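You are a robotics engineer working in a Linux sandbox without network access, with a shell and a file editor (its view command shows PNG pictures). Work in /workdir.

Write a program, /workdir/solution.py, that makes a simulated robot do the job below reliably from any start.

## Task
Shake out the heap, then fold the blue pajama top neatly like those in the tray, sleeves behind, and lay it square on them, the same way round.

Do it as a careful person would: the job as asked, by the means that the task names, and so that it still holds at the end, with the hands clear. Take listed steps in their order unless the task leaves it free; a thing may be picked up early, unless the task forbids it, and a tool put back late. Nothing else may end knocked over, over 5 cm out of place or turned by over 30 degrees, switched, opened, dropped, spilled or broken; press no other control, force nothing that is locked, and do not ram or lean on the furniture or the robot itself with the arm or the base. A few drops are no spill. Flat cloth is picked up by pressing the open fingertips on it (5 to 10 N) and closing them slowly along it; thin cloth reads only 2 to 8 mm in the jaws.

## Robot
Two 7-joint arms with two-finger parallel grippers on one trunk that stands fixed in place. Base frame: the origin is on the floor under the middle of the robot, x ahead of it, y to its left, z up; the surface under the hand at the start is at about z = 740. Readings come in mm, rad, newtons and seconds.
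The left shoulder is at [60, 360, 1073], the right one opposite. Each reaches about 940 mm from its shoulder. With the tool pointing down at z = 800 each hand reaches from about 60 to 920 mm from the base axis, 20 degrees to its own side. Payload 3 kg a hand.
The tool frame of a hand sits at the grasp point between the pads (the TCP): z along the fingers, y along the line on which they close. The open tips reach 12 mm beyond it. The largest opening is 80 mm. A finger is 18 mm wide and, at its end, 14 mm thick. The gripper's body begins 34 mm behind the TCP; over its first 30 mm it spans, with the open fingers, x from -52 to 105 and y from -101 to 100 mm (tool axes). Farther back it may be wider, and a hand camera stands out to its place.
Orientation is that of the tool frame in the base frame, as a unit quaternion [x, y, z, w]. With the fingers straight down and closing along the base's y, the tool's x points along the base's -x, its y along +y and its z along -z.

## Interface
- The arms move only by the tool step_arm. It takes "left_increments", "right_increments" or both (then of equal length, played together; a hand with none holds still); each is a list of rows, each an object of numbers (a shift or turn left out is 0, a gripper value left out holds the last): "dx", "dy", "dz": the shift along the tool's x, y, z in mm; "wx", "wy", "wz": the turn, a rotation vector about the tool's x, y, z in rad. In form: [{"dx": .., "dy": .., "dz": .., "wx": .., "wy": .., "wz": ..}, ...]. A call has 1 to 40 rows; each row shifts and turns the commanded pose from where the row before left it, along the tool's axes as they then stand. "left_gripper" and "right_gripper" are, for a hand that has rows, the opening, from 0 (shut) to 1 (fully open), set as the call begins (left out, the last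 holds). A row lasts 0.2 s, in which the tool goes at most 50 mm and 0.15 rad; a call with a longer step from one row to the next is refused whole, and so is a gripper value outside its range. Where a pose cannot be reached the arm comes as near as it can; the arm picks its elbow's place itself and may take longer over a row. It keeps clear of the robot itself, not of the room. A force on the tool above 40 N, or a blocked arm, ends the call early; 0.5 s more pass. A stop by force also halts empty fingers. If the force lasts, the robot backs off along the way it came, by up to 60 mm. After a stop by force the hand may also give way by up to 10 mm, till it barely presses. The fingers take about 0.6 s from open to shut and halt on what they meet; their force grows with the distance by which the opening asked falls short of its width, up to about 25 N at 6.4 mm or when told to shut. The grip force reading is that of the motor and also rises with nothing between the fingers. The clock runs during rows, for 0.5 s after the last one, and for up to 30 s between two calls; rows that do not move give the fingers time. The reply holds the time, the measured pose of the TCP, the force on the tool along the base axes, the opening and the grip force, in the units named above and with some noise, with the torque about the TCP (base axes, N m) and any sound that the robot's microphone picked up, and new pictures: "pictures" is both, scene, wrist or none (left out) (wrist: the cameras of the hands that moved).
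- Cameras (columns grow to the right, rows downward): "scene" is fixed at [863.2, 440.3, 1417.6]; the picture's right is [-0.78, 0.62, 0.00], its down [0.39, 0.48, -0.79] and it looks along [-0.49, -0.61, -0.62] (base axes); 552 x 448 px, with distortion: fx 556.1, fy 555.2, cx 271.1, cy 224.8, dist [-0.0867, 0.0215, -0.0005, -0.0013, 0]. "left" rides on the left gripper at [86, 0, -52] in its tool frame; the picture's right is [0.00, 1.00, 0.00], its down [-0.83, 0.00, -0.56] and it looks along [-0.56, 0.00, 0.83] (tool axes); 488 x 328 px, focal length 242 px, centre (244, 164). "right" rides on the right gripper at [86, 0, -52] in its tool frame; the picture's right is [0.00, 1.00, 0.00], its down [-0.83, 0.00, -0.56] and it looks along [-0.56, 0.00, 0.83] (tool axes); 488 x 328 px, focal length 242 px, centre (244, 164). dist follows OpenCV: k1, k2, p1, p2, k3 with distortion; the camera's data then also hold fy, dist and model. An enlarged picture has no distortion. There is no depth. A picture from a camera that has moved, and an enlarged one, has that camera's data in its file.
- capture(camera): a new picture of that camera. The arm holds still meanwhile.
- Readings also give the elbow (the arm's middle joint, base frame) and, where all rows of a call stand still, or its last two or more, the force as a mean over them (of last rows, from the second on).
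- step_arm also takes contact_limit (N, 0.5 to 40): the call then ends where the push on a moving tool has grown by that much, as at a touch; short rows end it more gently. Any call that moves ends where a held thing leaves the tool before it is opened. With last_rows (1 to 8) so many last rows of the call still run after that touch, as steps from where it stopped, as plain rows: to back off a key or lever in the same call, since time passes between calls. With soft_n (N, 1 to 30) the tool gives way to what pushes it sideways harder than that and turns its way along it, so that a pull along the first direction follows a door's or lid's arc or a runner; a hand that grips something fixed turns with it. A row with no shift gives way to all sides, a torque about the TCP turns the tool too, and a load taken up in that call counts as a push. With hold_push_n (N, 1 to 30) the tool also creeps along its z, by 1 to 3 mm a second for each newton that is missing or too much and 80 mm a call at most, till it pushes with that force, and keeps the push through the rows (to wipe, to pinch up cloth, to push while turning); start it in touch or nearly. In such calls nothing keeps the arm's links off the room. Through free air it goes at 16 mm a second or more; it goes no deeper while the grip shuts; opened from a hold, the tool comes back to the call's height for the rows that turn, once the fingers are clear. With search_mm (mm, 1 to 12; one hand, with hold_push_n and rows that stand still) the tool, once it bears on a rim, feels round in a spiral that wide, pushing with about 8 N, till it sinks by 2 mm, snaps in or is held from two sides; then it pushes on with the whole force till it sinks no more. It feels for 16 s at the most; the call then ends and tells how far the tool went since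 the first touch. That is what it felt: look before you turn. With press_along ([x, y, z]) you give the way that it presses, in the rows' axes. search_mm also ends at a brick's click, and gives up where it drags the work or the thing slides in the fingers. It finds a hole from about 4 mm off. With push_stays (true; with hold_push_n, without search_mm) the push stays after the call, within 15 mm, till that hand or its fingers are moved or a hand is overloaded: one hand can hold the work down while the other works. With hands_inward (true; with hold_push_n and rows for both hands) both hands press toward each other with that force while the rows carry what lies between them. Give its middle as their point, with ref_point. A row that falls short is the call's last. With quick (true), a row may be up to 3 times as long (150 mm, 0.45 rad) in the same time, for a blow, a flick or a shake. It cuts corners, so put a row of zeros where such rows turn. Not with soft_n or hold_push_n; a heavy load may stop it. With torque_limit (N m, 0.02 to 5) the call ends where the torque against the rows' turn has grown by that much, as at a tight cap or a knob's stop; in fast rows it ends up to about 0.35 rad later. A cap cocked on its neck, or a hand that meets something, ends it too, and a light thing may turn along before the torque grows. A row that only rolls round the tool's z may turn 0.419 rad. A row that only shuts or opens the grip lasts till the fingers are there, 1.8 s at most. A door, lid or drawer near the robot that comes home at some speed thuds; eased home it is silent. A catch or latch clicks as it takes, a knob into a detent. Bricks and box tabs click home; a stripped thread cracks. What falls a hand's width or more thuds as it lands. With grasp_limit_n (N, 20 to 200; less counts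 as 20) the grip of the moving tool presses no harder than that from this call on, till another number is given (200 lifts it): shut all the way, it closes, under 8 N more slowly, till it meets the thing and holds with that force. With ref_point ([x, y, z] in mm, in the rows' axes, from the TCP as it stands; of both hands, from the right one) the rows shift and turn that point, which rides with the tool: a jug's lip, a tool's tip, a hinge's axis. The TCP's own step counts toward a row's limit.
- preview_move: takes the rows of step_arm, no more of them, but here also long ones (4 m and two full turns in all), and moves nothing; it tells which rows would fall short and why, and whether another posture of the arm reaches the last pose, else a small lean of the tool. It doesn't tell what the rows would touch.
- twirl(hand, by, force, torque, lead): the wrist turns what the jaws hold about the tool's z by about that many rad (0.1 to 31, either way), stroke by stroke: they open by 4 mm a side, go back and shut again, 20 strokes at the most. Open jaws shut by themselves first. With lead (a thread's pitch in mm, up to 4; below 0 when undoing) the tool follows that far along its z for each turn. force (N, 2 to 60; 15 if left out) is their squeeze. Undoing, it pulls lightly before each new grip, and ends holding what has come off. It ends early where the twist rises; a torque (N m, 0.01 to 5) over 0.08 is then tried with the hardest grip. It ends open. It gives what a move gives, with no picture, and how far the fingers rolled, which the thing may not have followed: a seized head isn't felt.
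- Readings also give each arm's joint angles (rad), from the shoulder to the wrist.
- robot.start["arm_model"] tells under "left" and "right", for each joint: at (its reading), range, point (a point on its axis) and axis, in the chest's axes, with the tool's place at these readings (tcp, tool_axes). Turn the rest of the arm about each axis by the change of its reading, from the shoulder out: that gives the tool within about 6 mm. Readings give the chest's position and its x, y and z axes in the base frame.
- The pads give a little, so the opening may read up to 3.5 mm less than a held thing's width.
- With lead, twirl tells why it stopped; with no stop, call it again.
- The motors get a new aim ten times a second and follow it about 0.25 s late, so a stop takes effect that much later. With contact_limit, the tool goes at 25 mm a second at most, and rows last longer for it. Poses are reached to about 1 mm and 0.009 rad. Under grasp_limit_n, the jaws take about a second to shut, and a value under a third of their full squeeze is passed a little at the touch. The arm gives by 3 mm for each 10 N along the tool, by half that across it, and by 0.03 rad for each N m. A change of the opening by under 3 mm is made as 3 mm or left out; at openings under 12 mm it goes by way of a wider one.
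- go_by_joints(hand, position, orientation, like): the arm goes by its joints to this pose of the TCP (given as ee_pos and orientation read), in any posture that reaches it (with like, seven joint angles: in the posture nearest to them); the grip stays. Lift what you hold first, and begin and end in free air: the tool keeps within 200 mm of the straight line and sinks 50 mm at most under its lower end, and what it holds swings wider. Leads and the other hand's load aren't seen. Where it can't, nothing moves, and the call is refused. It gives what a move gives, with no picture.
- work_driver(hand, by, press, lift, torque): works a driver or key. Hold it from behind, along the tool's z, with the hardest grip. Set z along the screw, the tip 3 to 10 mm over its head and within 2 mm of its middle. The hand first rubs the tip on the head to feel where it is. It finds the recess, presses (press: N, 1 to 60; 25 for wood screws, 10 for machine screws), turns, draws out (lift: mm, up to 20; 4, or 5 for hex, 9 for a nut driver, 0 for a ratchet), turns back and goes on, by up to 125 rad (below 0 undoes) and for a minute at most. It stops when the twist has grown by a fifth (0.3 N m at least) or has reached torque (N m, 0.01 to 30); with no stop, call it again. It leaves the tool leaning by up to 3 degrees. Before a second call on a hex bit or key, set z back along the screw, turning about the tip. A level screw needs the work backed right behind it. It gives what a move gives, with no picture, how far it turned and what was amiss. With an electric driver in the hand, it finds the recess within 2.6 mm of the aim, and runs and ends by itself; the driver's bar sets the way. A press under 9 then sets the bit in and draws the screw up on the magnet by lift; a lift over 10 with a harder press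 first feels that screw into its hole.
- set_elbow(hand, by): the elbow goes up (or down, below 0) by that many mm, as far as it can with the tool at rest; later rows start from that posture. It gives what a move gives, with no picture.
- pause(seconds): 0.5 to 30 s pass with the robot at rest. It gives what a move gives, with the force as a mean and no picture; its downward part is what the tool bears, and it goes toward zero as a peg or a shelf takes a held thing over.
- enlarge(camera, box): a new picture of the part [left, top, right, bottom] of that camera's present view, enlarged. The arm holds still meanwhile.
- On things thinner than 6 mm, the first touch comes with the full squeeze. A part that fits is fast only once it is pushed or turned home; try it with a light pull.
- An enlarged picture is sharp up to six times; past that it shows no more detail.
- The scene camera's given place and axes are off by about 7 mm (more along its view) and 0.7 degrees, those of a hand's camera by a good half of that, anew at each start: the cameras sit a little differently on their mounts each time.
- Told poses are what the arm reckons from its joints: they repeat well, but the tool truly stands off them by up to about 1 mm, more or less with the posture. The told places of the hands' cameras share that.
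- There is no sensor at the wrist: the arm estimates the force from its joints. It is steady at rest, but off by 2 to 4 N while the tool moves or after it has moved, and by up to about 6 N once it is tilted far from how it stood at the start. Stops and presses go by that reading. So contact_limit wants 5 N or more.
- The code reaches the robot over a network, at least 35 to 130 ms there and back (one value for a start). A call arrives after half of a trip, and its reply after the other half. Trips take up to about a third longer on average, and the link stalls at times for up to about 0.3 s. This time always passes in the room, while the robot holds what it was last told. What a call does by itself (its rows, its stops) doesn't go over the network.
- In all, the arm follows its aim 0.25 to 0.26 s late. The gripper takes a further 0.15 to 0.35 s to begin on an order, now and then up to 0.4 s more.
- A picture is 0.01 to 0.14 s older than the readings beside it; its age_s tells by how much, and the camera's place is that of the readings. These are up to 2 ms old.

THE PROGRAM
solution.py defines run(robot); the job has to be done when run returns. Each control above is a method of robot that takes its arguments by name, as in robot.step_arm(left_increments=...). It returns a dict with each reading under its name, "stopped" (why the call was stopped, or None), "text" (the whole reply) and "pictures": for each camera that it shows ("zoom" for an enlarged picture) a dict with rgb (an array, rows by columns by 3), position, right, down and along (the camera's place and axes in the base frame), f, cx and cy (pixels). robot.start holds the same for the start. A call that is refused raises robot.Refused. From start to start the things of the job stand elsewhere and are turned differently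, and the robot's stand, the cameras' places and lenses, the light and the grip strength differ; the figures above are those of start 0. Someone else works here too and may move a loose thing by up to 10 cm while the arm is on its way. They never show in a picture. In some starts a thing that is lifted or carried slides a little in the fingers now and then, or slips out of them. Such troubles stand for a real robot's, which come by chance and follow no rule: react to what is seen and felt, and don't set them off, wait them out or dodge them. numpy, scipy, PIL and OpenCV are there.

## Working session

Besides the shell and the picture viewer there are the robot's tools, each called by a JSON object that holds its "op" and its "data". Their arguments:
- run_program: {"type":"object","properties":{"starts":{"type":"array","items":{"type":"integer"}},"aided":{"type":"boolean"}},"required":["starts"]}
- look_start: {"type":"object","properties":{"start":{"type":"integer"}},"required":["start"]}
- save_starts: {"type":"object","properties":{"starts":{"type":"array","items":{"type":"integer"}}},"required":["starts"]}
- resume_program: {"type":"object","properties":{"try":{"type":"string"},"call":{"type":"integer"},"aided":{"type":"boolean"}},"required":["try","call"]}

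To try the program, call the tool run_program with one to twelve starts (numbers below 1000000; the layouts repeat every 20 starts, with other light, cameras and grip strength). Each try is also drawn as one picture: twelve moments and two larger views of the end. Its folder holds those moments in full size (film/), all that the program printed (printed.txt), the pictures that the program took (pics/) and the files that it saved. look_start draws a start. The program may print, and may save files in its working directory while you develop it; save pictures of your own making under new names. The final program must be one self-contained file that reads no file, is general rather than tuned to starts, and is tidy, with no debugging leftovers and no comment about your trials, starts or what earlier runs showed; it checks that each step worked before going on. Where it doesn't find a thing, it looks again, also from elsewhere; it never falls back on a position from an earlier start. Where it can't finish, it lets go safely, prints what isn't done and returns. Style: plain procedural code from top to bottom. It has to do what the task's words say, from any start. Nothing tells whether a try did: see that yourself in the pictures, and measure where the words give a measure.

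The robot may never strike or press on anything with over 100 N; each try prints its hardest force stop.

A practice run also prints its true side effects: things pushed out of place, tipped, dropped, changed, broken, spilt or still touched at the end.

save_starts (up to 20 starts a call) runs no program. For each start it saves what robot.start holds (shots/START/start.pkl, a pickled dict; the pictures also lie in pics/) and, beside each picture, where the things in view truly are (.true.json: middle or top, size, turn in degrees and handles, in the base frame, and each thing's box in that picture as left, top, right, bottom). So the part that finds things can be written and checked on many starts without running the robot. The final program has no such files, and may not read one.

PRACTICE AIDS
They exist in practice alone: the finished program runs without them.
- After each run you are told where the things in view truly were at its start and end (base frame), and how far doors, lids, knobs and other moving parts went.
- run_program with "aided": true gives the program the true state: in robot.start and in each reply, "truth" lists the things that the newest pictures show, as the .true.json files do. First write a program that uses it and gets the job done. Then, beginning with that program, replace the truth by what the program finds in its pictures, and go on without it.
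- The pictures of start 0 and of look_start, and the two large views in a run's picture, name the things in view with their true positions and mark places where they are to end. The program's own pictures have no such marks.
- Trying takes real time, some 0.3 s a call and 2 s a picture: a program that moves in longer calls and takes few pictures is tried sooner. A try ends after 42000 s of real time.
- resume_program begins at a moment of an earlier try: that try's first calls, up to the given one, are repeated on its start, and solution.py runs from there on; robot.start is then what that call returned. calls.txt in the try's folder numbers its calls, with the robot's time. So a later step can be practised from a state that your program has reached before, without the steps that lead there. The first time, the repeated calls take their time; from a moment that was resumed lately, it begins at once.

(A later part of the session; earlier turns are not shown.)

```bash
cd /workdir && cat src/a_head.py src/b_move.py
```

```text
"""Shake out the blue pajama top, fold it and lay it on the pile in the tray.

Lengths are in mm and angles in degrees. A hand's pose is [x, y, z, yaw, lean_x, lean_y]:
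at yaw 0 the fingers close along the base's y, and the lean tells which way they point.
A garment's frame is (origin, heading): u runs from the collar to the hem, v across.
"""
from contextlib import suppress

import cv2
import numpy as np
from scipy import ndimage, optimize, spatial
from scipy.spatial.transform import Rotation

HANDS = ("left", "right")
SIDE = {"left": 1, "right": -1}
SHOULDER = {hand: np.array([60.0, 360.0 * SIDE[hand], 1073.0]) for hand in HANDS}
REACH = 932.0
FINGERTIP = 14.0
HANDS_APART = 120.0
FINGERS_DOWN = np.diag([-1.0, 1.0, -1.0])
TABLE_Z = 740.0
PILE_RIM = 6.0  # how far the pile's outline lies outside the rectangle that is measured on it
TRAY_BERTH = 72.0  # how far from that rectangle a pinch keeps clear of the tray's rim

# Balls (x, y, z, radius, berth) that cover a gripper with its camera, in the tool frame, and the
# forearm, from the wrist joint back (x) and to the left (y). The berth is what the robot keeps
# clear around them; where it lacks that room, it swings an elbow out wide.
HAND_BALLS = np.array([[0, -72, -64, 34, 36], [0, 72, -64, 34, 36], [0, 0, -72, 48, 32], [84, 0, -55, 26, 15],
                       [62, 0, -122, 26, 15], [0, 0, -135, 50, 36], [0, 0, -195, 52, 41], [0, 0, -242, 52, 30]])
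FOREARM_BALLS = np.array([[0, 0, 0, 52, 48], [0, 80, 0, 55, 0], [90, 0, 0, 30, 58], [100, 80, 0, 35, 0],
                          [180, 30, 0, 55, 42], [270, 0, 0, 60, 50], [370, 0, 0, 110, 20]])
RADII, BERTHS = np.vstack([HAND_BALLS, FOREARM_BALLS])[:, 3:].T
COLUMN_BALLS = np.array([[0, 0, 0, 110], [0, 0, -130, 90], [0, 0, -250, 90]])

# The map of the table as seen from above.
CELL = 2.0
MAP_X = np.arange(120.0, 1100.0, CELL)
MAP_Y = np.arange(-800.0, 700.0, CELL)
MAP_XY = np.stack(np.meshgrid(MAP_X, MAP_Y, indexing="ij"), -1)

# The cut of the top: half of its outline (u, v) when it lies flat.
LENGTH = 431.0
HALF_WIDTH = 158.0
OUTLINE = {
    "yoke": [(16, 0), (13, 28), (0, 53), (17, 72), (42, 135)],
    "sleeve": [(42, 135), (103, 247), (180, 201), (173, 161)],
    "side": [(200, HALF_WIDTH), (LENGTH, HALF_WIDTH)],
    "hem": [(LENGTH, HALF_WIDTH), (LENGTH, 0)],
}
PRINT_ASIDE = -14.0
LEEWAY = {"hem": 18, "side": 12, "yoke": 14}
WORKING_ROOM = np.array([(0, 53), (42, 135), (103, 220), (260, 190), (LENGTH - 30, 190), (LENGTH, 160)])
CUFF_GRIP = np.array([110.0, 205.0])
HEM_GRIP = np.array([LENGTH - 16, HALF_WIDTH - 16])
FOLD_REACH = np.array([770, 770, 715])  # how far out a hand pinches with ease, for the two sides and the hem

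# The robot's latest readings, and what it has seen of the pile and the table.
NOW = {}
SCENE = {}


# ---------------------------------------------------------------- geometry

def unit(angle):
    return np.array([np.cos(np.radians(angle)), np.sin(np.radians(angle))])


def heading(vector):
    return float(np.degrees(np.arctan2(vector[1], vector[0])))


def wrap(angle, period=360.0):
    return (angle + period / 2) % period - period / 2


def to_base(frame, uv):
    return frame[0] + np.asarray(uv, float) @ np.array([unit(frame[1]), unit(frame[1] + 90)])


def to_frame(frame, xy):
    return (np.asarray(xy, float) - frame[0]) @ np.array([unit(frame[1]), unit(frame[1] + 90)]).T


def along_line(corners, spacing=6.0):
    """Evenly spaced points on a polyline."""
    corners = np.asarray(corners, float)
    run_length = np.r_[0, np.cumsum(np.linalg.norm(np.diff(corners, axis=0), axis=1))]
    at = np.arange(spacing / 2, run_length[-1], spacing)
    return np.stack([np.interp(at, run_length, corners[:, i]) for i in (0, 1)], -1)


# ---------------------------------------------------------------- moving

def lean_matrix(lean):
    lean = np.asarray(lean, float)
    turn = np.stack([lean[..., 1], -lean[..., 0], np.zeros(lean.shape[:-1])], -1)
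    return Rotation.from_rotvec(turn, degrees=True).as_matrix()


def tool_axes(pose):
    pose = np.asarray(pose, float)
    yaw = Rotation.from_rotvec(pose[..., 3:4] * [0, 0, 1], degrees=True).as_matrix()
    return lean_matrix(pose[..., 4:]) @ yaw @ FINGERS_DOWN


def pose_of(hand):
    axes = Rotation.from_quat(NOW[hand + "_orientation"]).as_matrix()
    lean = np.degrees(np.arccos(np.clip(-axes[2, 2], -1, 1))) * unit(heading(axes[:, 2]))
    yaw = heading(-(lean_matrix(lean).T @ axes)[:, 0])
    return np.array([*NOW[hand + "_ee_pos"], wrap(yaw + 70 * SIDE[hand]) - 70 * SIDE[hand], *lean])


def shifted(poses, shift):
    return {hand: pose + np.r_[shift, 0, 0, 0] for hand, pose in poses.items()}


def raised(poses, by):
    return shifted(poses, [0, 0, by])


def backed_off(pose):
    """The pose from which a hand comes down to a pinch."""
    return np.concatenate([pose[..., :3] + [0, 0, 50] - 70 * tool_axes(pose)[..., 2], pose[..., 3:]], -1)


def normed(vectors):
    return vectors / np.linalg.norm(vectors, axis=-1, keepdims=True)


def beyond(value, limit, scale):
    return (np.maximum((value - limit) / scale, 0)) ** 2


def arm_shape(hand, poses):
    """For each pose, with the elbow up: the balls that cover the arm, and how hard the pose is on its joints."""
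    axes = tool_axes(poses)
    fingers = axes[..., 2]
    flange = poses[:, :3] - 207 * fingers - SHOULDER[hand]
    axle = normed(np.cross([0, 0, 1], flange))
    for _ in range(2):
        offset = normed(np.cross(fingers, axle))
        wrist = flange - 88 * offset
        reach = np.linalg.norm(wrist, axis=1, keepdims=True)
        bend = 0.21 + np.arccos(np.clip((reach ** 2 + 393 ** 2 - 327 ** 2) / (2 * 393 * reach), -1, 0.99))
        left = normed(np.cross([0, 0, 1], wrist))
        forearm = (np.cos(bend) * wrist + np.sin(bend) * np.cross(left, wrist)) / reach
        bent = np.sum(np.cross(forearm, fingers) * left, 1)
        axle = np.cross(forearm, fingers) + (0.5 - np.minimum(bent, 0))[:, None] * left
    balls = np.hstack([poses[:, None, :3] + HAND_BALLS[:, :3] @ axes.transpose(0, 2, 1),
                       (SHOULDER[hand] + wrist)[:, None] + FOREARM_BALLS[:, :2] @ np.stack([-forearm, normed(axle)], 1)])
    wind = np.degrees(np.arctan2(-np.sum(offset * axes[..., 1], 1), -np.sum(offset * axes[..., 0], 1)))
    rough = poses[:, 3] - np.degrees(np.arctan2(wrist[:, 1], wrist[:, 0]))
    wind = SIDE[hand] * (rough + wrap(wind - rough))
    straight = 1.2 * np.abs(np.sum(fingers * left, 1)) - bent
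    strain = [beyond(reach[:, 0], 670, 22), beyond(np.linalg.norm(wrist * [1, 1, 0.6], axis=1), 262, -15),
              beyond(np.abs(wind + 45), 115, 18), beyond(straight, -0.2, 0.2)]
    return balls, np.stack(strain, 1)


def awkwardness(pairs, floor):
    """For each pair of poses: how near the arms come to their limits, each other, the walls and the floor."""
    (left, left_strain), (right, right_strain) = (arm_shape(hand, pairs[:, i]) for i, hand in enumerate(HANDS))
    room = RADII + BERTHS
    apart = (np.linalg.norm(left[:, :, None] - right[:, None], axis=-1) - room).min(2) - room
    measures = [left_strain, right_strain, beyond(apart, 28, -9)]
    for balls, other in ((left, "right"), (right, "left")):
        column = np.linalg.norm(balls[:, :, None] - SHOULDER[other] - COLUMN_BALLS[:, :3], axis=-1) - COLUMN_BALLS[:, 3]
        off_pile = np.maximum(outside(SCENE["pile"], balls[..., :2]), balls[..., 2] - SCENE["top"])
        height = np.minimum((balls[..., 2] - RADII).min(1) - floor, (off_pile - RADII).min(1))
        measures += [beyond((column.min(2) - room).min(1), 28, -9), beyond(height, 8, -6),
                     beyond((balls[..., 1] + RADII).max(1), SCENE["left"] - 15, 12),
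                     beyond((balls[..., 1] - RADII).min(1), SCENE["right"] + 15, -12)]
    return np.column_stack(measures)


def easy_pose(hand, place, yaw):
    """A pose for one hand by itself: upright, but leaning a little where it is near its shoulder or far from it."""
    arm = np.asarray(place[:2]) - SHOULDER[hand][:2]
    lean = np.interp(np.linalg.norm(arm), [250, 360], [-26, 0])
    lean += np.interp(np.linalg.norm([*arm, place[2] - 850]), [730, 870], [0, 33])
    return np.r_[place, yaw, lean * normed(arm)]


def parked(y=0):
    ys = np.clip([y + 270, y - 270], SCENE.get("right", -500) + 190, SCENE.get("left", 500) - 190)
    return {hand: easy_pose(hand, [570, y, 1170], -90 * SIDE[hand]) for hand, y in zip(HANDS, ys)}


def within_reach(pair):
    """A pair of places, drawn in together if one of them lies beyond its arm's reach."""
    for place, hand in zip(pair, HANDS):
        arm = place - SHOULDER[hand]
        excess = np.linalg.norm(arm[:2]) - np.sqrt(REACH ** 2 - arm[2] ** 2)
        pair = pair - max(excess, 0) * np.r_[normed(arm[:2]), 0]
    return pair


def plan_course(places, closing, slack, turning=True, bearable=13):
    """Poses for both hands that pinch at the first pair of places and take the cloth through the others.

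    The fingers close along the heading closing, give or take the slack, and then turn with the line
    between the hands. They lean only as far as reach and room demand. None if that can't be done.
    """
    places = np.array([places[0], *map(within_reach, places[1:])])
    count = len(places)
    turns = turning * np.unwrap([heading(left - right) for left, right in places], period=360)
    floor = np.minimum(places[:, :, 2].min(1), places[count // 2:, :, 2].min())
    level = np.r_[2, 0.15 * (places[1:, :, 2].min(1) < floor[1:] + 15)][:, None]

    def pairs_of(values):
        yaws = values[:, None, :2, None] + (turns - turns[0])[:, None, None]
        leans = values[:, 2:].reshape(-1, count, 2, 2)
        upward = lean_matrix(leans.reshape(-1, 2))[:, :, 2].reshape(-1, count, 2, 3)
        return np.concatenate([places + FINGERTIP * (upward - [0, 0, 1]), yaws, leans], -1)

    def faults(values):
        pairs = pairs_of(values)
        yaws, leans = pairs[..., 3], pairs[..., 4:]
        pitch, roll = (np.sum(leans * np.moveaxis(unit(yaws + turn), 0, -1), -1) for turn in (0, 90))
        parts = [awkwardness(pairs.reshape(-1, 2, 6), np.tile(floor, len(values))),
                 awkwardness(backed_off(pairs[:, 0].reshape(-1, 6)).reshape(-1, 2, 6), floor[0]),
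                 leans / 45, np.diff(leans, axis=1) / 20, (pitch - pitch[:, :1]) / 25, roll * level,
                 wrap(yaws[:, 0] + 90 - closing, 180) / slack]
        return np.hstack([part.reshape(len(values), -1) for part in parts])

    def slopes(values):
        both = faults(values + 0.05 * np.eye(len(values) + 1, len(values)))
        return (both[:-1] - both[-1]).T / 0.05

    choices = [wrap(closing + np.array([90, 270]) + 70 * SIDE[hand]) - 70 * SIDE[hand] for hand in HANDS]
    guesses = [np.r_[left, right, [0, -15, 0, 15] * count] for left in choices[0] for right in choices[1]]
    fits = [optimize.least_squares(lambda values: faults(values[None])[0], guess, slopes,
                                   ftol=0.003, max_nfev=40, x_scale=10.0) for guess in guesses]
    pairs = pairs_of(min(fits, key=lambda fit: fit.cost).x[None])[0]
    note("plan", awkwardness(pairs, floor).max(), np.unravel_index(awkwardness(pairs, floor).argmax(), awkwardness(pairs, floor).shape), pairs[0])
    return [dict(zip(HANDS, pair)) for pair in pairs] if awkwardness(pairs, floor).max() < bearable else None


def play(robot, paths, grip=None, **settings):
    """One step_arm call that takes each hand through its poses; returns why it stopped, or None."""
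    for hand, path in paths.items():
        path = np.array([pose_of(hand), *path])
        axes = tool_axes(path)
        shifts = np.einsum("nij,ni->nj", axes[:-1], np.diff(path[:, :3], axis=0))
        turns = Rotation.from_matrix(axes[:-1].transpose(0, 2, 1) @ axes[1:]).as_rotvec()
        settings[hand + "_increments"] = [dict(zip(("dx", "dy", "dz", "wx", "wy", "wz"), row))
                                          for row in np.round(np.hstack([shifts, turns]), 5).tolist()]
        if grip is not None:
            settings[hand + "_gripper"] = grip / 80.0
    NOW.update(robot.step_arm(**settings))
    return NOW["stopped"]


def hold_still(robot, hands, rows, **settings):
    return play(robot, {hand: [pose_of(hand)] * rows for hand in hands}, **settings)


def rows_through(waypoints, step):
    paths = {hand: [pose_of(hand)] for hand in waypoints[0]}
    for goal in waypoints:
        changes = [goal[hand] - path[-1] for hand, path in paths.items()]
        count = max(max(np.linalg.norm(c[:3]) / step, np.linalg.norm(c[3:]) / 7.5) for c in changes)
        for hand, path in paths.items():
            path.extend(np.linspace(path[-1], goal[hand], int(count) + 2)[1:])
    return {hand: path[1:] for hand, path in paths.items()}


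def cramped(hand, poses):
    """Whether these poses take the elbow near a wall, or near where one may be."""
    elbows = arm_shape(hand, np.array(poses))[0][:, -1]
    return (SIDE[hand] * (SCENE.get(hand, 0) - elbows[:, 1])).min() < 190


def keep_elbow_up(robot, hand):
    pose = pose_of(hand)
    wrist = arm_shape(hand, pose[None])[0][0, len(HAND_BALLS)] - SHOULDER[hand]
    outward = (NOW[hand + "_elbow"] - SHOULDER[hand])[:2] @ unit(heading(wrist) + 90 * SIDE[hand])
    if not -60 < outward < (15 if cramped(hand, [pose]) else 60) and NOW[hand + "_joint angles"][5] > 0.6:
        NOW.update(robot.set_elbow(hand=hand, by=200))


def untwist(robot, hand):
    """With the hand empty and in free air, undo the twist that builds up in the upper arm and sets the elbow aside."""
    beside_wall = SIDE[hand] * (SCENE[hand] - SHOULDER[hand][1]) < 190
    if abs(NOW[hand + "_joint angles"][2]) > (0.25 if beside_wall else 0.7):
        pose = pose_of(hand)
        bearing = heading(pose[:2] - SHOULDER[hand][:2])
        like = np.radians([-SIDE[hand] * bearing, 0, 0, 115, 0, 70, SIDE[hand] * (pose[3] - bearing)])
        with suppress(robot.Refused):
            NOW.update(robot.go_by_joints(hand=hand, position=pose[:3].tolist(), like=like.tolist(),
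                                          orientation=list(NOW[hand + "_orientation"])))


def move(robot, *waypoints, step=42.0, **settings):
    """Take the hands through the waypoints, keeping the elbows up; raises RuntimeError if they don't get there."""
    paths = rows_through(waypoints, step)
    while any(paths.values()):
        rows = 5 if any(cramped(hand, path[:24]) for hand, path in paths.items()) else 24
        part = {hand: path[:rows] for hand, path in paths.items()}
        stopped = play(robot, part, **settings)
        if stopped:
            raise RuntimeError(stopped)
        for hand, path in part.items():
            if np.linalg.norm(pose_of(hand)[:3] - path[-1][:3]) > 20:
                raise RuntimeError(f"the {hand} hand fell short of its goal")
            keep_elbow_up(robot, hand)
        paths = {hand: path[rows:] for hand, path in paths.items()}


def press(robot, hands, push):
    """Let the fingertips creep down till they bear on something with this force; returns how that force reads."""
    reading = push + float(np.clip(np.mean([NOW[hand + "_contact_force"][2] for hand in hands]), -2, 2.5))
    for _ in range(12):
        hold_still(robot, hands, 3, hold_push_n=reading)
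        if all(NOW[hand + "_contact_force"][2] > reading - 2.3 for hand in hands):
            return reading
    raise RuntimeError("the fingertips touched nothing")
```

```bash
cd /workdir && cat src/c_see.py src/d_look.py
```

```text
# ---------------------------------------------------------------- seeing

def project(picture, points):
    ray = np.asarray(points, float) - picture["position"]
    depth = np.maximum(ray @ picture["along"], 1.0)
    return np.stack([picture["cx"] + picture["f"] * (ray @ picture["right"]) / depth,
                     picture["cy"] + picture["f"] * (ray @ picture["down"]) / depth], -1)


def top_view(picture, z):
    """A hand camera's picture drawn on the map at height z, and where on the map it has a free view."""
    pixels = project(picture, np.dstack([MAP_XY, np.full(MAP_XY.shape[:2], z)])).astype(np.float32)
    column, row = pixels[..., 0], pixels[..., 1]
    rows, columns = picture["rgb"].shape[:2]
    seen = (column > 1) & (column < columns - 2) & (row > 1) & (row < rows - 2)
    seen &= (row - picture["cy"]) / picture["f"] < 0.25  # the fingers fill the picture's foot
    rgb = cv2.remap(cv2.GaussianBlur(picture["rgb"], (0, 0), 0.7), column, row, cv2.INTER_LINEAR)
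    return rgb.astype(np.float32), seen


def is_blue(rgb):
    return (rgb[..., 2] > 1.13 * rgb[..., 0] + 2) & (rgb[..., 1] > 1.04 * rgb[..., 0])


def red_patch(picture, z):
    """The largest red patch of a picture on the map, and whether it is wholly in view."""
    rgb, seen = top_view(picture, z)
    tint = rgb / np.median(picture["rgb"][:220].reshape(-1, 3), axis=0)
    patch = largest_patch((tint[..., 0] > 1.4 * tint[..., 1]) & (tint[..., 2] > 0.8 * tint[..., 1])
                          & (tint[..., 0] > 0.42) & seen)
    return patch, bool(seen[ndimage.binary_dilation(patch, iterations=2)].all())


def largest_patch(mask):
    labels, count = ndimage.label(ndimage.binary_opening(mask))
    if count == 0:
        return np.zeros_like(mask)
    return ndimage.binary_fill_holes(labels == 1 + np.argmax(np.bincount(labels.ravel())[1:]))


def area(mask):
    return float(mask.sum()) * CELL ** 2


def border(mask):
    """The outline of a patch on the map, as points in order."""
    contours, _ = cv2.findContours(mask.astype(np.uint8), cv2.RETR_EXTERNAL, cv2.CHAIN_APPROX_NONE)
    cells = max(contours, key=len)[:, 0]
    return MAP_XY[cells[:, 1], cells[:, 0]]


def sample(image, xy):
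    cells = (np.asarray(xy, float).reshape(-1, 2) - MAP_XY[0, 0]) / CELL
    return ndimage.map_coordinates(np.asarray(image, np.float32), cells.T, order=1, mode="nearest")


def map_cloth(pictures, z):
    """The blue top on the map, with the yellow chest print that it encloses; None if the pictures don't show it."""
    covered = np.ones(MAP_XY.shape[:2], bool)
    in_view = np.zeros_like(covered)
    yellow = np.zeros_like(covered)
    for picture in pictures:
        rgb, seen = top_view(picture, z)
        covered &= is_blue(rgb) | ~seen
        yellow |= (rgb[..., 1] > 1.25 * rgb[..., 2]) & seen
        in_view |= seen
    mask = largest_patch(ndimage.binary_closing(covered & in_view, iterations=2))
    if area(mask) < 4000:
        return None
    depth = ndimage.distance_transform_edt(mask) - ndimage.distance_transform_edt(~mask)
    return {"mask": mask, "depth": (depth * CELL).astype(np.float32), "border": border(mask),
            "middle": MAP_XY[mask].mean(0), "z": z, "print": yellow & mask,
            "whole": bool(in_view[ndimage.binary_dilation(mask, iterations=3)].all())}


def fit_cut(cloth):
    """The frame in which the top's cut agrees best with the cloth's outline."""
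    half = np.vstack([along_line(part) for part in OUTLINE.values()])
    points = np.vstack([half, half[::-1] * [1, -1]])
    step, reach = 3 * CELL, 48
    near_edge = np.exp(-0.5 * (cloth["depth"][::3, ::3] / 8) ** 2)
    near_edge = np.pad(near_edge, reach).astype(np.float32)
    inside = np.pad(cloth["mask"][::3, ::3], reach).astype(np.float32)
    centre = np.array([LENGTH / 2, 0])
    best = (-1.0, None)
    for angle in range(0, 360, 3):
        cells = np.round(to_base((0, angle), points - centre) / step).astype(np.int32) + reach
        line = np.zeros((2 * reach + 1,) * 2, np.float32)
        np.add.at(line, (cells[:, 0], cells[:, 1]), 1 / len(cells))
        shape = cv2.fillPoly(np.zeros_like(line), [cells[:, ::-1].copy()], 1 / float(inside.sum()))
        score = cv2.matchTemplate(near_edge, line, cv2.TM_CCORR) + cv2.matchTemplate(inside, shape, cv2.TM_CCORR)
        if score.max() > best[0]:
            i, j = np.unravel_index(score.argmax(), score.shape)
            best = (score.max(), (MAP_XY[3 * i, 3 * j], angle))
    middle, angle = best[1]
    return settle(cloth, (to_base((middle, angle), -centre), angle), points)


def settle(cloth, frame, points, scale=8.0):
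    """Shift and turn a frame a little so that these (u, v) come to lie on the cloth's edge."""
    centre = points.mean(0)

    def misses(p):
        return sample(cloth["depth"], to_base((p[:2], p[2]), points - centre)).astype(float)

    def slopes(p):
        return np.stack([misses(p + nudge) - misses(p - nudge) for nudge in 0.5 * np.eye(3)], -1)

    fit = optimize.least_squares(misses, np.r_[to_base(frame, centre), frame[1]], slopes, loss="arctan", f_scale=scale).x
    return to_base((fit[:2], fit[2]), -centre), wrap(fit[2])


def refit(cloth, frame, side):
    """The top's frame when only this side of it still lies spread."""
    points = np.vstack([along_line(OUTLINE[part]) * [1, half] for part in ("yoke", "side", "hem") for half in (1, -1)])
    points = points[points[:, 1] * side > -60]
    return settle(cloth, settle(cloth, frame, points, 30.0), points)


def agreement(cloth, frame, part, sides=(1, -1)):
    """The share of a part of the cut's outline that the cloth's edge follows."""
    points = np.vstack([along_line(OUTLINE[part]) * [1, side] for side in sides])
    return float(np.mean(np.abs(sample(cloth["depth"], to_base(frame, points))) < LEEWAY[part]))


def face_up(cloth):
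    return area(cloth["print"]) > 1200


def centred(cloth, packet):
    """Whether the top's front shows in the middle of the packet, going by the chest print below the collar."""
    return face_up(cloth) and abs(to_frame(packet["frame"], MAP_XY[cloth["print"]].mean(0))[1] - PRINT_ASIDE) < 22


def mismatch(cloth, picture, spot):
    """The share of the cloth around a spot, flat or puffed up, on which a new picture and the map disagree."""
    shares = []
    for puff in (0, 12):
        rgb, seen = top_view(picture, cloth["z"] + puff)
        seen &= np.linalg.norm(MAP_XY - spot, axis=-1) < 60
        shaded = cloth["mask"] & (rgb[..., 2] > rgb[..., 0])
        blue = is_blue(rgb) | shaded | cloth["print"]
        shares.append(area((blue ^ cloth["mask"]) & seen) / max(area((blue | cloth["mask"]) & seen), 1))
    return min(shares)


def outside(packet, points):
    """How far the points lie outside a folded garment's rectangle."""
    uv = to_frame((packet["middle"], packet["frame"][1]), points)
    return (np.abs(uv) - [packet["length"] / 2, packet["width"] / 2]).max(-1)


def map_pile(pictures):
    """The top garment of the pile, from two views: its frame, its size and the height of its outline; or None."""
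    rays = []
    for picture in pictures:
        patch, whole = red_patch(picture, TABLE_Z)
        if area(patch) < 20000 or not whole:
            return None
        foot = MAP_XY[patch].mean(0)
        rays.append((foot, (picture["position"][:2] - foot) / (picture["position"][2] - TABLE_Z)))
    slant = rays[0][1] - rays[1][1]
    z = TABLE_Z + float(np.clip((rays[1][0] - rays[0][0]) @ slant / (slant @ slant), 10, 150))
    patch, _ = red_patch(pictures[-1], z)
    middle, _, angle = cv2.minAreaRect(border(patch).astype(np.float32))
    frames = [(np.array(middle), angle + turn) for turn in (0, 90, 180, 270)]
    return {**measure_packet(patch, max(frames, key=lambda frame: neck_depth(patch, frame))[1]), "z": z}


def neck_depth(mask, frame):
    """How far the middle of the patch's low-u end lies behind the two collar tips."""
    u, v = to_frame(frame, MAP_XY[mask]).T
    return u[np.abs(v) < 15].min() - max(u[v > 25].min(), u[v < -25].min())


def measure_packet(mask, angle):
    """The rectangle of a folded garment whose u runs roughly along angle, and what sticks out of it."""
    points = MAP_XY[mask]
    frame = (points.mean(0), angle)
    for _ in range(3):
        u, v = to_frame(frame, points).T
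        at = np.linspace(u.min() + 0.22 * np.ptp(u), u.max() - 0.1 * np.ptp(u), 21)
        edges = np.array([[v[np.abs(u - a) < 2].min(), v[np.abs(u - a) < 2].max()] for a in at])
        slope = np.median((edges[10:] - edges[:-10]).mean(1)) / (at[10] - at[0])
        frame = (frame[0], frame[1] + np.degrees(np.arctan(slope)))
    low, high = np.median(edges, axis=0)
    frame = (to_base(frame, [u.min(), (low + high) / 2]), wrap(frame[1]))
    u, v = to_frame(frame, points).T
    ends = [u[np.abs(v - a) < 2].max() for a in np.linspace(-0.4, 0.4, 17) * (high - low)]
    length = float(np.median(ends))
    return {"frame": frame, "middle": to_base(frame, [length / 2, 0]), "length": length, "width": float(high - low),
            "excess": float(max(np.abs(v).max() - (high - low) / 2, u.max() - length)),
            "fill": area(mask) / (length * (high - low))}


def fold_distances(hand, origins, angle):
    """How far from its shoulder a hand has to pinch, in each of the three folds, on a top in this frame."""
    side_grip = CUFF_GRIP if SIDE[hand] * angle < 0 else HEM_GRIP
    spots = to_base((origins, angle), [side_grip, side_grip * [1, -1], [LENGTH - 15, 70 * SIDE[hand]]])
    return np.linalg.norm(spots - SHOULDER[hand][:2], axis=-1)


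def lies_ready(cloth, frame):
    """Whether the top lies flat and face down, with its sleeves out, clear of the tray and within reach."""
    v = to_frame(frame, cloth["border"])[:, 1]
    flat = all(agreement(cloth, frame, part) > 0.65 for part in LEEWAY) and min(-v.min(), v.max()) > HALF_WIDTH + 17
    clear = outside(SCENE["pile"], to_base(frame, along_line([(LENGTH, -80), (LENGTH, 80)]))).min() > TRAY_BERTH
    reached = all((fold_distances(hand, *frame) < FOLD_REACH + 80).all() for hand in HANDS)
    return flat and clear and reached and not face_up(cloth) and 40 < SIDE[SCENE["tray side"]] * frame[1] < 92


def neat_frame(cloth, frame, folds):
    """The top's frame, found anew, if it lies as it should after so many folds; else None."""
    pile, side = SCENE["pile"], SIDE[SCENE["tray side"]]
    if folds == 0:
        frame = fit_cut(cloth)
        return frame if lies_ready(cloth, frame) else None
    if folds == 1:
        frame = refit(cloth, frame, -side)
        v = side * to_frame(frame, cloth["border"])[:, 1]
        one_side_in = pile["width"] / 4 < v.max() < pile["width"] / 2 + 33
        note("half", frame, v.max())
        return frame if one_side_in and agreement(cloth, frame, "side", [-side]) > 0.5 else None
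    packet = measure_packet(cloth["mask"], frame[1])
    note("strip" if folds == 2 else "packet", packet)
    right_length = packet["length"] > LENGTH - 30 if folds == 2 else -26 < packet["length"] - pile["length"] < 18
    right_width = -40 < packet["width"] - pile["width"] < 32
    return packet["frame"] if right_length and right_width and packet["excess"] < 25 else None


def table_edge(picture, start, direction):
    """The first straight edge that runs across the table, going from start in this direction."""
    rgb, seen = top_view(picture, TABLE_Z)
    uv = np.stack(np.meshgrid(np.arange(0, 440, 2), np.arange(-150, 150, 2), indexing="ij"), -1)
    points = to_base((start, direction), uv)
    shade = np.stack([np.log(sample(rgb[..., i], points) + 10).reshape(uv.shape[:2]) for i in range(3)], -1)
    change = np.percentile(np.abs(shade[4:] - shade[:-4]).max(-1), 35, axis=1)
    ends = (change > 0.13) | (sample(seen, points).reshape(uv.shape[:2])[4:].mean(1) < 0.7)
    return to_base((start, direction), [2 * np.argmax(np.r_[ends, True]) + 4, 0])



# ---------------------------------------------------------------- looking

def close_up(robot, hand, picture, points):
    """An enlarged picture of the part of a hand camera's view that holds these points."""
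    pixels = project(picture, points)
    rows, columns = picture["rgb"].shape[:2]
    low = np.clip(pixels.min(0) - 12, 0, [columns - 60, rows - 60])
    high = np.clip(pixels.max(0) + 12, low + 60, [columns, rows])
    return robot.enlarge(camera=hand, box=[int(value) for value in (*low, *high)])["pictures"]["zoom"]


def ground(spots):
    """The height of what the cloth lies on at these spots: the pile or the table."""
    return np.where(outside(SCENE["pile"], spots) < 35, SCENE["top"], TABLE_Z)


def look_at_cloth(robot, near, thickness=4):
    """Map the top with both hand cameras from above, from other places too if it isn't wholly in view."""
    others = [(560, 0), (560, 200), (560, -200)]
    cloth = None
    for _ in range(4):
        x, y = np.clip(near, [480, -130], [560, 130])
        poses = {hand: np.array([x, y + 165 * SIDE[hand], 1170, -90 * SIDE[hand], 0,
                                 np.clip((near[1] - y) / 9, -20, 20) + 8 * SIDE[hand]]) for hand in HANDS}
        move(robot, poses, grip=80)
        for hand in HANDS:
            untwist(robot, hand)
        pictures = {hand: robot.capture(camera=hand)["pictures"][hand] for hand in HANDS}
        cloth = map_cloth([pictures[hand] for hand in HANDS], TABLE_Z + thickness)
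        if cloth and (cloth["whole"] or np.linalg.norm(cloth["middle"] - near) < 5):
            z = ground(cloth["middle"]) + thickness
            edge = np.c_[cloth["border"], np.full(len(cloth["border"]), z)]
            cloth = map_cloth([close_up(robot, hand, pictures[hand], edge) for hand in HANDS], z) or cloth
            break
        near = cloth["middle"] if cloth else others.pop() if others else near
    if cloth is None or cloth["middle"][0] < SCENE["edge"]:
        raise RuntimeError("the blue top is nowhere to be seen on the table")
    return cloth


def picture_over(robot, point, z):
    """A hand camera's picture from above a point, with the other hand out of the way."""
    hand = "left" if point[1] > 0 else "right"
    x = np.clip(point[0] + 60, 400, 620)
    move(robot, {**parked(), hand: np.array([x, point[1], z, 0, (point[0] + 60 - x) / 7 - 26, 0])}, grip=80)
    return robot.capture(camera=hand)["pictures"][hand]


def look_at_pile(robot, near=None):
    """Find the pile and measure it from two places."""
    searches = [(440, -360), (640, -360), (440, 300), (640, 300)]
    while True:
        if near is not None:
            pictures = [picture_over(robot, near + [0, np.sign(near[1]) * dy], 1050) for dy in (-140, 20)]
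            pile = map_pile(pictures)
            if pile and pile["fill"] > 0.85:
                return {**pile, "picture": pictures[-1]}
        if not searches:
            raise RuntimeError("the pile in the tray is nowhere to be seen")
        patch, _ = red_patch(picture_over(robot, searches.pop(0), 1170), TABLE_Z + 40)
        near = MAP_XY[patch].mean(0) if area(patch) > 8000 else None


def look_at_stack(robot):
    """The top on the pile, seen from over two corners: its map, its measures and its overhang.

    The overhang tells how far it reaches past the pile: at the collar, one side, the fold and the other side.
    """
    pile = SCENE["pile"]
    frame, size = (pile["middle"], pile["frame"][1]), np.array([pile["length"], pile["width"]])
    pictures = [picture_over(robot, to_base(frame, 0.3 * size * sign), 1080) for sign in (1, -1)]
    cloth = map_cloth(pictures, pile["z"] + 15)
    if cloth is None or outside(pile, cloth["middle"]) > 0:
        raise RuntimeError("the top is not on the pile")
    around = (np.abs(outside(pile, MAP_XY) - 80) < 50) & (MAP_XY[..., 0] > SCENE["edge"])
    note("bare", [area(red_patch(picture, pile["z"])[0] & around) for picture in pictures])
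    if min(area(red_patch(picture, pile["z"])[0] & around) for picture in pictures) > 1200:
        raise RuntimeError("the pile has moved from under the top")
    packet = measure_packet(cloth["mask"], frame[1])
    uv = to_frame(frame, cloth["border"])
    overhang = np.r_[-uv.min(0), uv.max(0)] - np.r_[size, size] / 2 - PILE_RIM
    note("final", packet, area(cloth["print"]), "off", overhang)
    return cloth, packet, overhang


def feel_height(robot, hand, pile):
    """The height of the pile's top, by a light touch."""
    above = {hand: easy_pose(hand, [*pile["middle"], pile["z"] + 52], heading(pile["middle"] - SHOULDER[hand][:2]))}
    move(robot, raised(above, 25), above, grip=40)
    press(robot, [hand], 7)
    top = pose_of(hand)[2] - FINGERTIP
    move(robot, raised(above, 100))
    return top


def survey(robot):
    """Find the pile, the table's near edge and how far to each side the arms have room."""
    pile = look_at_pile(robot)
    tray_side, free_side = HANDS if pile["middle"][1] > 0 else HANDS[::-1]
    top = feel_height(robot, tray_side, pile)
    beside = pile["middle"] + [0, 190 * SIDE[tray_side]]
    limit = np.clip(table_edge(pile["picture"], beside, 90 * SIDE[tray_side])[1], beside[1] - 90, beside[1] + 90)
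    start = np.array([500.0, 250 * SIDE[free_side]])
    picture = picture_over(robot, [440, 280 * SIDE[free_side]], 1170)
    SCENE.update({"pile": pile, "top": top, "tray side": tray_side, "edge": table_edge(picture, start, 180)[0],
                  tray_side: limit, free_side: table_edge(picture, start, 90 * SIDE[free_side])[1]})
    note("scene", SCENE)
```

```bash
cd /workdir && sed -n 1,260p src/e_work.py
```

```text
# ---------------------------------------------------------------- handling cloth

def holds(hand):
    return 0.5 < NOW[hand + "_finger_gap"] < 22


def at_height(spots, z):
    return np.c_[spots, np.broadcast_to(z, len(spots))]


def left_first(spots):
    """The order in which two spots go to the left and the right hand."""
    return np.argsort(-np.asarray(spots) @ unit(90 + 18 * SIDE[SCENE["tray side"]]))


def swing(start, end):
    """Pairs of places that lead from one pair to another while the line between them turns evenly."""
    spans = [pair[0] - pair[1] for pair in (start, end)]
    turn = wrap(heading(spans[1]) - 90) - wrap(heading(spans[0]) - 90)
    count = int(max(abs(turn) / 25, np.linalg.norm(end - start, axis=1).max() / 150)) + 1
    places = []
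    for share in np.arange(1, count + 1) / count:
        span = np.r_[to_base((0, share * turn), spans[0][:2]), share * spans[1][2]]
        places.append(((1 - share) * start + share * end).mean(0) + np.outer([0.5, -0.5], span))
    return places


def trail(ends, drop, direction, surface, drag):
    """Five pairs of places that trail hanging cloth down onto a surface, in a direction.

    The hands stop over ends; drop tells how far the cloth hangs below them, and drag how far it slides.
    """
    return [at_height(ends - (drop * to_go + min(drag * to_drag, drag * to_go)) * unit(direction),
                      surface + 25 + (drop - 20) * to_go)
            for to_go, to_drag in ((1, 1), (0.85, 0.5), (0.5, 0.25), (0.25, 0.25), (0, 0))]


def leave(place, direction, strokes, sink=0):
    """Two pairs of places: the open fingers stroke the pinched edge out, and rise."""
    stroked = place + np.outer(strokes, np.r_[unit(direction), 0]) - [0, 0, sink]
    return [stroked, stroked + np.outer([35, -35], normed(place[0] - place[1])) + [0, 0, 100]]


def pinch(robot, cloth, poses, opening, thickness):
    """Check from close by that the cloth is still there, press the open fingertips on it and close them along it."""
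    move(robot, {hand: backed_off(pose) for hand, pose in poses.items()}, grip=opening)
    confirmed = np.linalg.norm(cloth["middle"] - SCENE.pop("doubted", 0)) < 5
    for hand, pose in poses.items():
        if mismatch(cloth, robot.capture(camera=hand)["pictures"][hand], pose[:2]) > (0.75 if confirmed else 0.38):
            SCENE["doubted"] = cloth["middle"]
            raise RuntimeError("the top no longer lies where it was seen")
    for push in (7, 9, 10):
        move(robot, *(raised(poses, thickness + height) for height in (25, 16, 10, 5, 0)), step=30)
        reading = press(robot, poses, push)
        hold_still(robot, poses, 1, hold_push_n=reading, grip=0)
        poses = {hand: pose + np.r_[5 * normed(cloth["middle"] - pose[:2]), 0, 0, 0, 0]
                 for hand, pose in poses.items() if not holds(hand)}
        if not poses:
            return
        note("miss", *poses)
        opening = min(opening + 12, 70)
        move(robot, raised(poses, 25), step=30, grip=12)
        hold_still(robot, poses, 1, grip=opening)
    raise RuntimeError("the fingers closed on no cloth")


def carry(robot, waypoints, step):
    move(robot, *waypoints, step=step, grip=0)
    if not all(holds(hand) for hand in waypoints[0]):
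        raise RuntimeError("the cloth slipped out of the fingers")


def let_go(robot, waypoints, opening):
    hold_still(robot, waypoints[0], 1, grip=opening)
    move(robot, *waypoints, step=25)


def shake(robot, hands):
    poses = {hand: pose_of(hand) for hand in hands}
    across = 25 * unit(heading(pose_of("left") - pose_of("right")) + 90)
    beats = [[*across, 70], [0, 0, -15]] * 3 + [[0, 0, 0]]
    stopped = play(robot, {hand: [shifted(poses, beat)[hand] for beat in beats] for hand in hands}, quick=True)
    if stopped:
        raise RuntimeError(stopped)


def on_table(spot):
    """The spot, moved in if it is too near the table's edge to pinch there."""
    return np.array([max(spot[0], SCENE["edge"] + 28), spot[1]])


def inside_tip(cloth, tip, inset):
    points = MAP_XY[cloth["mask"]]
    return on_table(tip + inset * unit(heading(points[np.linalg.norm(points - tip, axis=1) < 45].mean(0) - tip)))


def tip_near(cloth, frame, uv, outward):
    """The cloth's tip near this (u, v) that points toward the heading outward, from the u axis."""
    edge = cloth["border"]
    distance = np.linalg.norm(edge - to_base(frame, uv), axis=1)
    edge = edge[distance < distance.min() + 45]
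    return edge[np.argmax(edge @ unit(frame[1] + outward))]


def cuff_tip(cloth, frame, side, outward=120):
    return tip_near(cloth, frame, [100, side * 222], outward * side)


def hem_tip(cloth, frame, side):
    return tip_near(cloth, frame, [LENGTH, side * HALF_WIDTH], 45 * side)


def edge_spot(cloth, point, outward, inset):
    """A place to pinch: inset from where the line through the point leaves the cloth toward the heading outward."""
    u, v = to_frame((point, outward), MAP_XY[cloth["mask"]]).T
    return on_table(point + (u[np.abs(v) < np.abs(v).min() + 3].max() - inset) * unit(outward))


# ---------------------------------------------------------------- shaking out

def room_left(points):
    """How far the points keep from the tray and from the table's edges."""
    from_walls = np.minimum(SCENE["left"] - points[..., 1], points[..., 1] - SCENE["right"]) - 170
    return np.minimum.reduce([outside(SCENE["pile"], points) - 48, from_walls, points[..., 0] - SCENE["edge"]]).min(-1)


def free_lane():
    """The y nearest to the robot's middle at which the top has room to lie spread."""
    return min(range(-300, 301, 10), key=lambda y: abs(y) - 10 * min(0, room_left(
        np.array([[x, y + dy] for x in (360, 440, 520, 600) for dy in (-230, 0, 230)]))))


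def far_or_near(distance, far):
    return beyond(distance, far, 35) + beyond(distance, 400, -40)


def plan_spread(grips):
    """Where to lay the top down, held at these (u, v), so that it has room and both hands reach what they have to."""
    origins = MAP_XY[::6, ::6].reshape(-1, 1, 2)
    outline = along_line(np.vstack([WORKING_ROOM, WORKING_ROOM[::-1] * [1, -1]]), 20)
    best = (np.inf, None)
    for angle in SIDE[SCENE["tray side"]] * np.arange(48, 86, 3):
        places = trail(to_base((0, angle), grips), LENGTH - 15, angle, TABLE_Z, 50)
        cost = (np.maximum(25 - room_left(origins + to_base((0, angle), outline)), 0) / 10) ** 3
        cost += beyond(abs(angle), 51, 22) + beyond(np.abs(origins[:, 0, 1]), 220, 120)
        for i, hand in enumerate(HANDS):
            folding = fold_distances(hand, origins, angle)
            laying = np.linalg.norm(origins + [places[0][i, :2], places[-1][i, :2]] - SHOULDER[hand][:2], axis=-1)
            cost += np.sum(far_or_near(folding, FOLD_REACH) + beyond(folding, FOLD_REACH + 55, 8), 1)
            cost += np.sum(far_or_near(laying, 770), 1)
        if cost.min() < best[0]:
            best = (cost.min(), (origins[cost.argmin(), 0], angle))
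    return best[1]


def spread_by_hem(robot, cloth, frame):
    """Pick the top up by its hem's corners, shake it and trail it down flat; returns where, or None if out of reach."""
    spots = np.array([inside_tip(cloth, hem_tip(cloth, frame, side), 23) for side in (1, -1)])
    spots = spots[left_first(spots)]
    grips = to_frame(frame, spots)
    grips[:, 1] *= np.sign(grips[0, 1] - grips[1, 1])
    goal = plan_spread(grips)
    laying = trail(to_base(goal, grips), LENGTH - 15, goal[1], TABLE_Z, 50)
    lifting = [at_height(spots, ground(spots) + FINGERTIP), at_height(spots, ground(spots) + 60)]
    lifting += swing(lifting[-1] + [0, 0, 150], at_height(laying[2][:, :2], laying[0][:, 2] + 20))
    course = plan_course(lifting + laying + leave(laying[-1], goal[1], 24), frame[1] + 90, 25)
    note("spread", goal, grips)
    if course is None:
        return None
    pinch(robot, cloth, course[0], 32, 10)
    carry(robot, course[1:-7], 42)
    shake(robot, HANDS)
    carry(robot, course[-7:-6], 42)
    carry(robot, course[-6:-2], 40)
    let_go(robot, course[-2:], 20)
    return to_base(goal, [LENGTH / 2, 0])


def free_edge(cloth):
    """The part of the cloth's outline that lies neither over the table's edge nor on the tray's rim, if there is any."""
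    edge = cloth["border"]
    off_pile = outside(SCENE["pile"], edge)
    free = (edge[:, 0] > SCENE["edge"]) & ((off_pile < 20) | (off_pile > TRAY_BERTH))
    return edge[free] if free.any() else edge


def outer_tips(cloth, trailed):
    """The two tips of crumpled cloth that lie farthest apart; of trailed cloth, one is from the end that hung down."""
    edge = free_edge(cloth)
    far = edge[edge[:, 0] >= edge[:, 0].min() + 0.9 * trailed * np.ptp(edge[:, 0])]
    apart = spatial.distance.cdist(edge, far) + 2 * trailed * far[:, 0]
    i, j = np.unravel_index(apart.argmax(), apart.shape)
    return np.array(sorted([edge[i], far[j]], key=lambda tip: -tip[1]))


def facing_tips(cloth, frame):
    """Pairs of an open top's tips, for the left and the right hand, by which it comes to lie face down."""
    side = -1 if face_up(cloth) else 1
    pairs = [np.array([left(cloth, frame, side), right(cloth, frame, -side)])
             for left, right in ((cuff_tip, cuff_tip), (cuff_tip, hem_tip), (hem_tip, cuff_tip))]
    return [pair for pair in pairs if normed(pair[0] - pair[1])[1] > -0.2]


def shake_out_heap(robot, cloth, tips):
    """Take crumpled cloth by two tips, pull it taut in the air, shake it and trail it down; returns where, or None."""
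    spots = np.array([inside_tip(cloth, tip, 24) for tip in tips])
    half = max(np.linalg.norm(tips[0] - tips[1]) / 2 - 30, 95)
    y = free_lane()

    def abreast(x, z):
        return np.array([[x, y + half, z], [x, y - half, z]])

    def held_at(x, z):
        return {hand: easy_pose(hand, place, -90 * SIDE[hand]) for hand, place in zip(HANDS, abreast(x, z))}

    lifting = [at_height(spots, ground(spots) + FINGERTIP), at_height(spots, ground(spots) + 94), abreast(560, 1170)]
    course = plan_course(lifting, heading(tips[0] - tips[1]) - 90, 30, bearable=5)
    if course is None:
        return None
    pinch(robot, cloth, course[0], 50, 25)
    carry(robot, course[1:] + [held_at(560, 1170)], 42)
    for pull in (5, 6, 7):
        before, half = half, 280
        play(robot, rows_through([held_at(560, 1170)], 10), contact_limit=pull)
        half = (pose_of("left")[1] - pose_of("right")[1]) / 2 - 5
        carry(robot, [held_at(560, 1170)], 42)
        if half > 190 or 150 < half < before + 6:
            break
    shake(robot, HANDS)
    x = max(SCENE["edge"] + 50, 350)
    laying = [held_at(min(x + 410, 770), 1170), held_at(x + 350, 1090), held_at(x + 300, 1020),
              held_at(x + 20, TABLE_Z + 40)]
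    half -= 10
    carry(robot, laying + [held_at(x, TABLE_Z + 30)], 42)
    let_go(robot, [held_at(x - 20, TABLE_Z + 30), held_at(x - 10, TABLE_Z + 125)], 26)
    return np.array([x + 140, y])


def hang_out(robot, cloth):
    """Lift tangled cloth with one hand by its far tip, shake it and trail it out; returns where."""
    edge = free_edge(cloth)
    x, y = edge.T
    cost = beyond(y, SCENE["left"] - 200, 20) + beyond(y, SCENE["right"] + 200, -20)
    cost -= x / 10 + np.linalg.norm(edge - cloth["middle"], axis=1) / 25
    costs = {hand: cost + far_or_near(np.linalg.norm(edge - SHOULDER[hand][:2], axis=1), 760)
             - SIDE[hand] * (y - free_lane() / 2) / 300 for hand in HANDS}
    hand = min(HANDS, key=lambda hand: costs[hand].min())
    spot = inside_tip(cloth, edge[costs[hand].argmin()], 20)
    move(robot, parked(np.clip(spot[1] - 100 * SIDE[hand], *sorted([0, -180 * SIDE[hand]]))), grip=80)
    pose = easy_pose(hand, np.r_[spot, ground(spot) + FINGERTIP], heading(spot - SHOULDER[hand][:2]))
    pinch(robot, cloth, {hand: pose}, 44, 25)
    return trail_with_one_hand(robot, hand)


def trail_with_one_hand(robot, hand):
    """Shake the cloth that hangs from one hand and trail it aslant over the middle of the table; returns where."""
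    y, start = free_lane(), pose_of(hand)
    arm = np.array([760, y + 140 * SIDE[hand]]) - SHOULDER[hand][:2]
```

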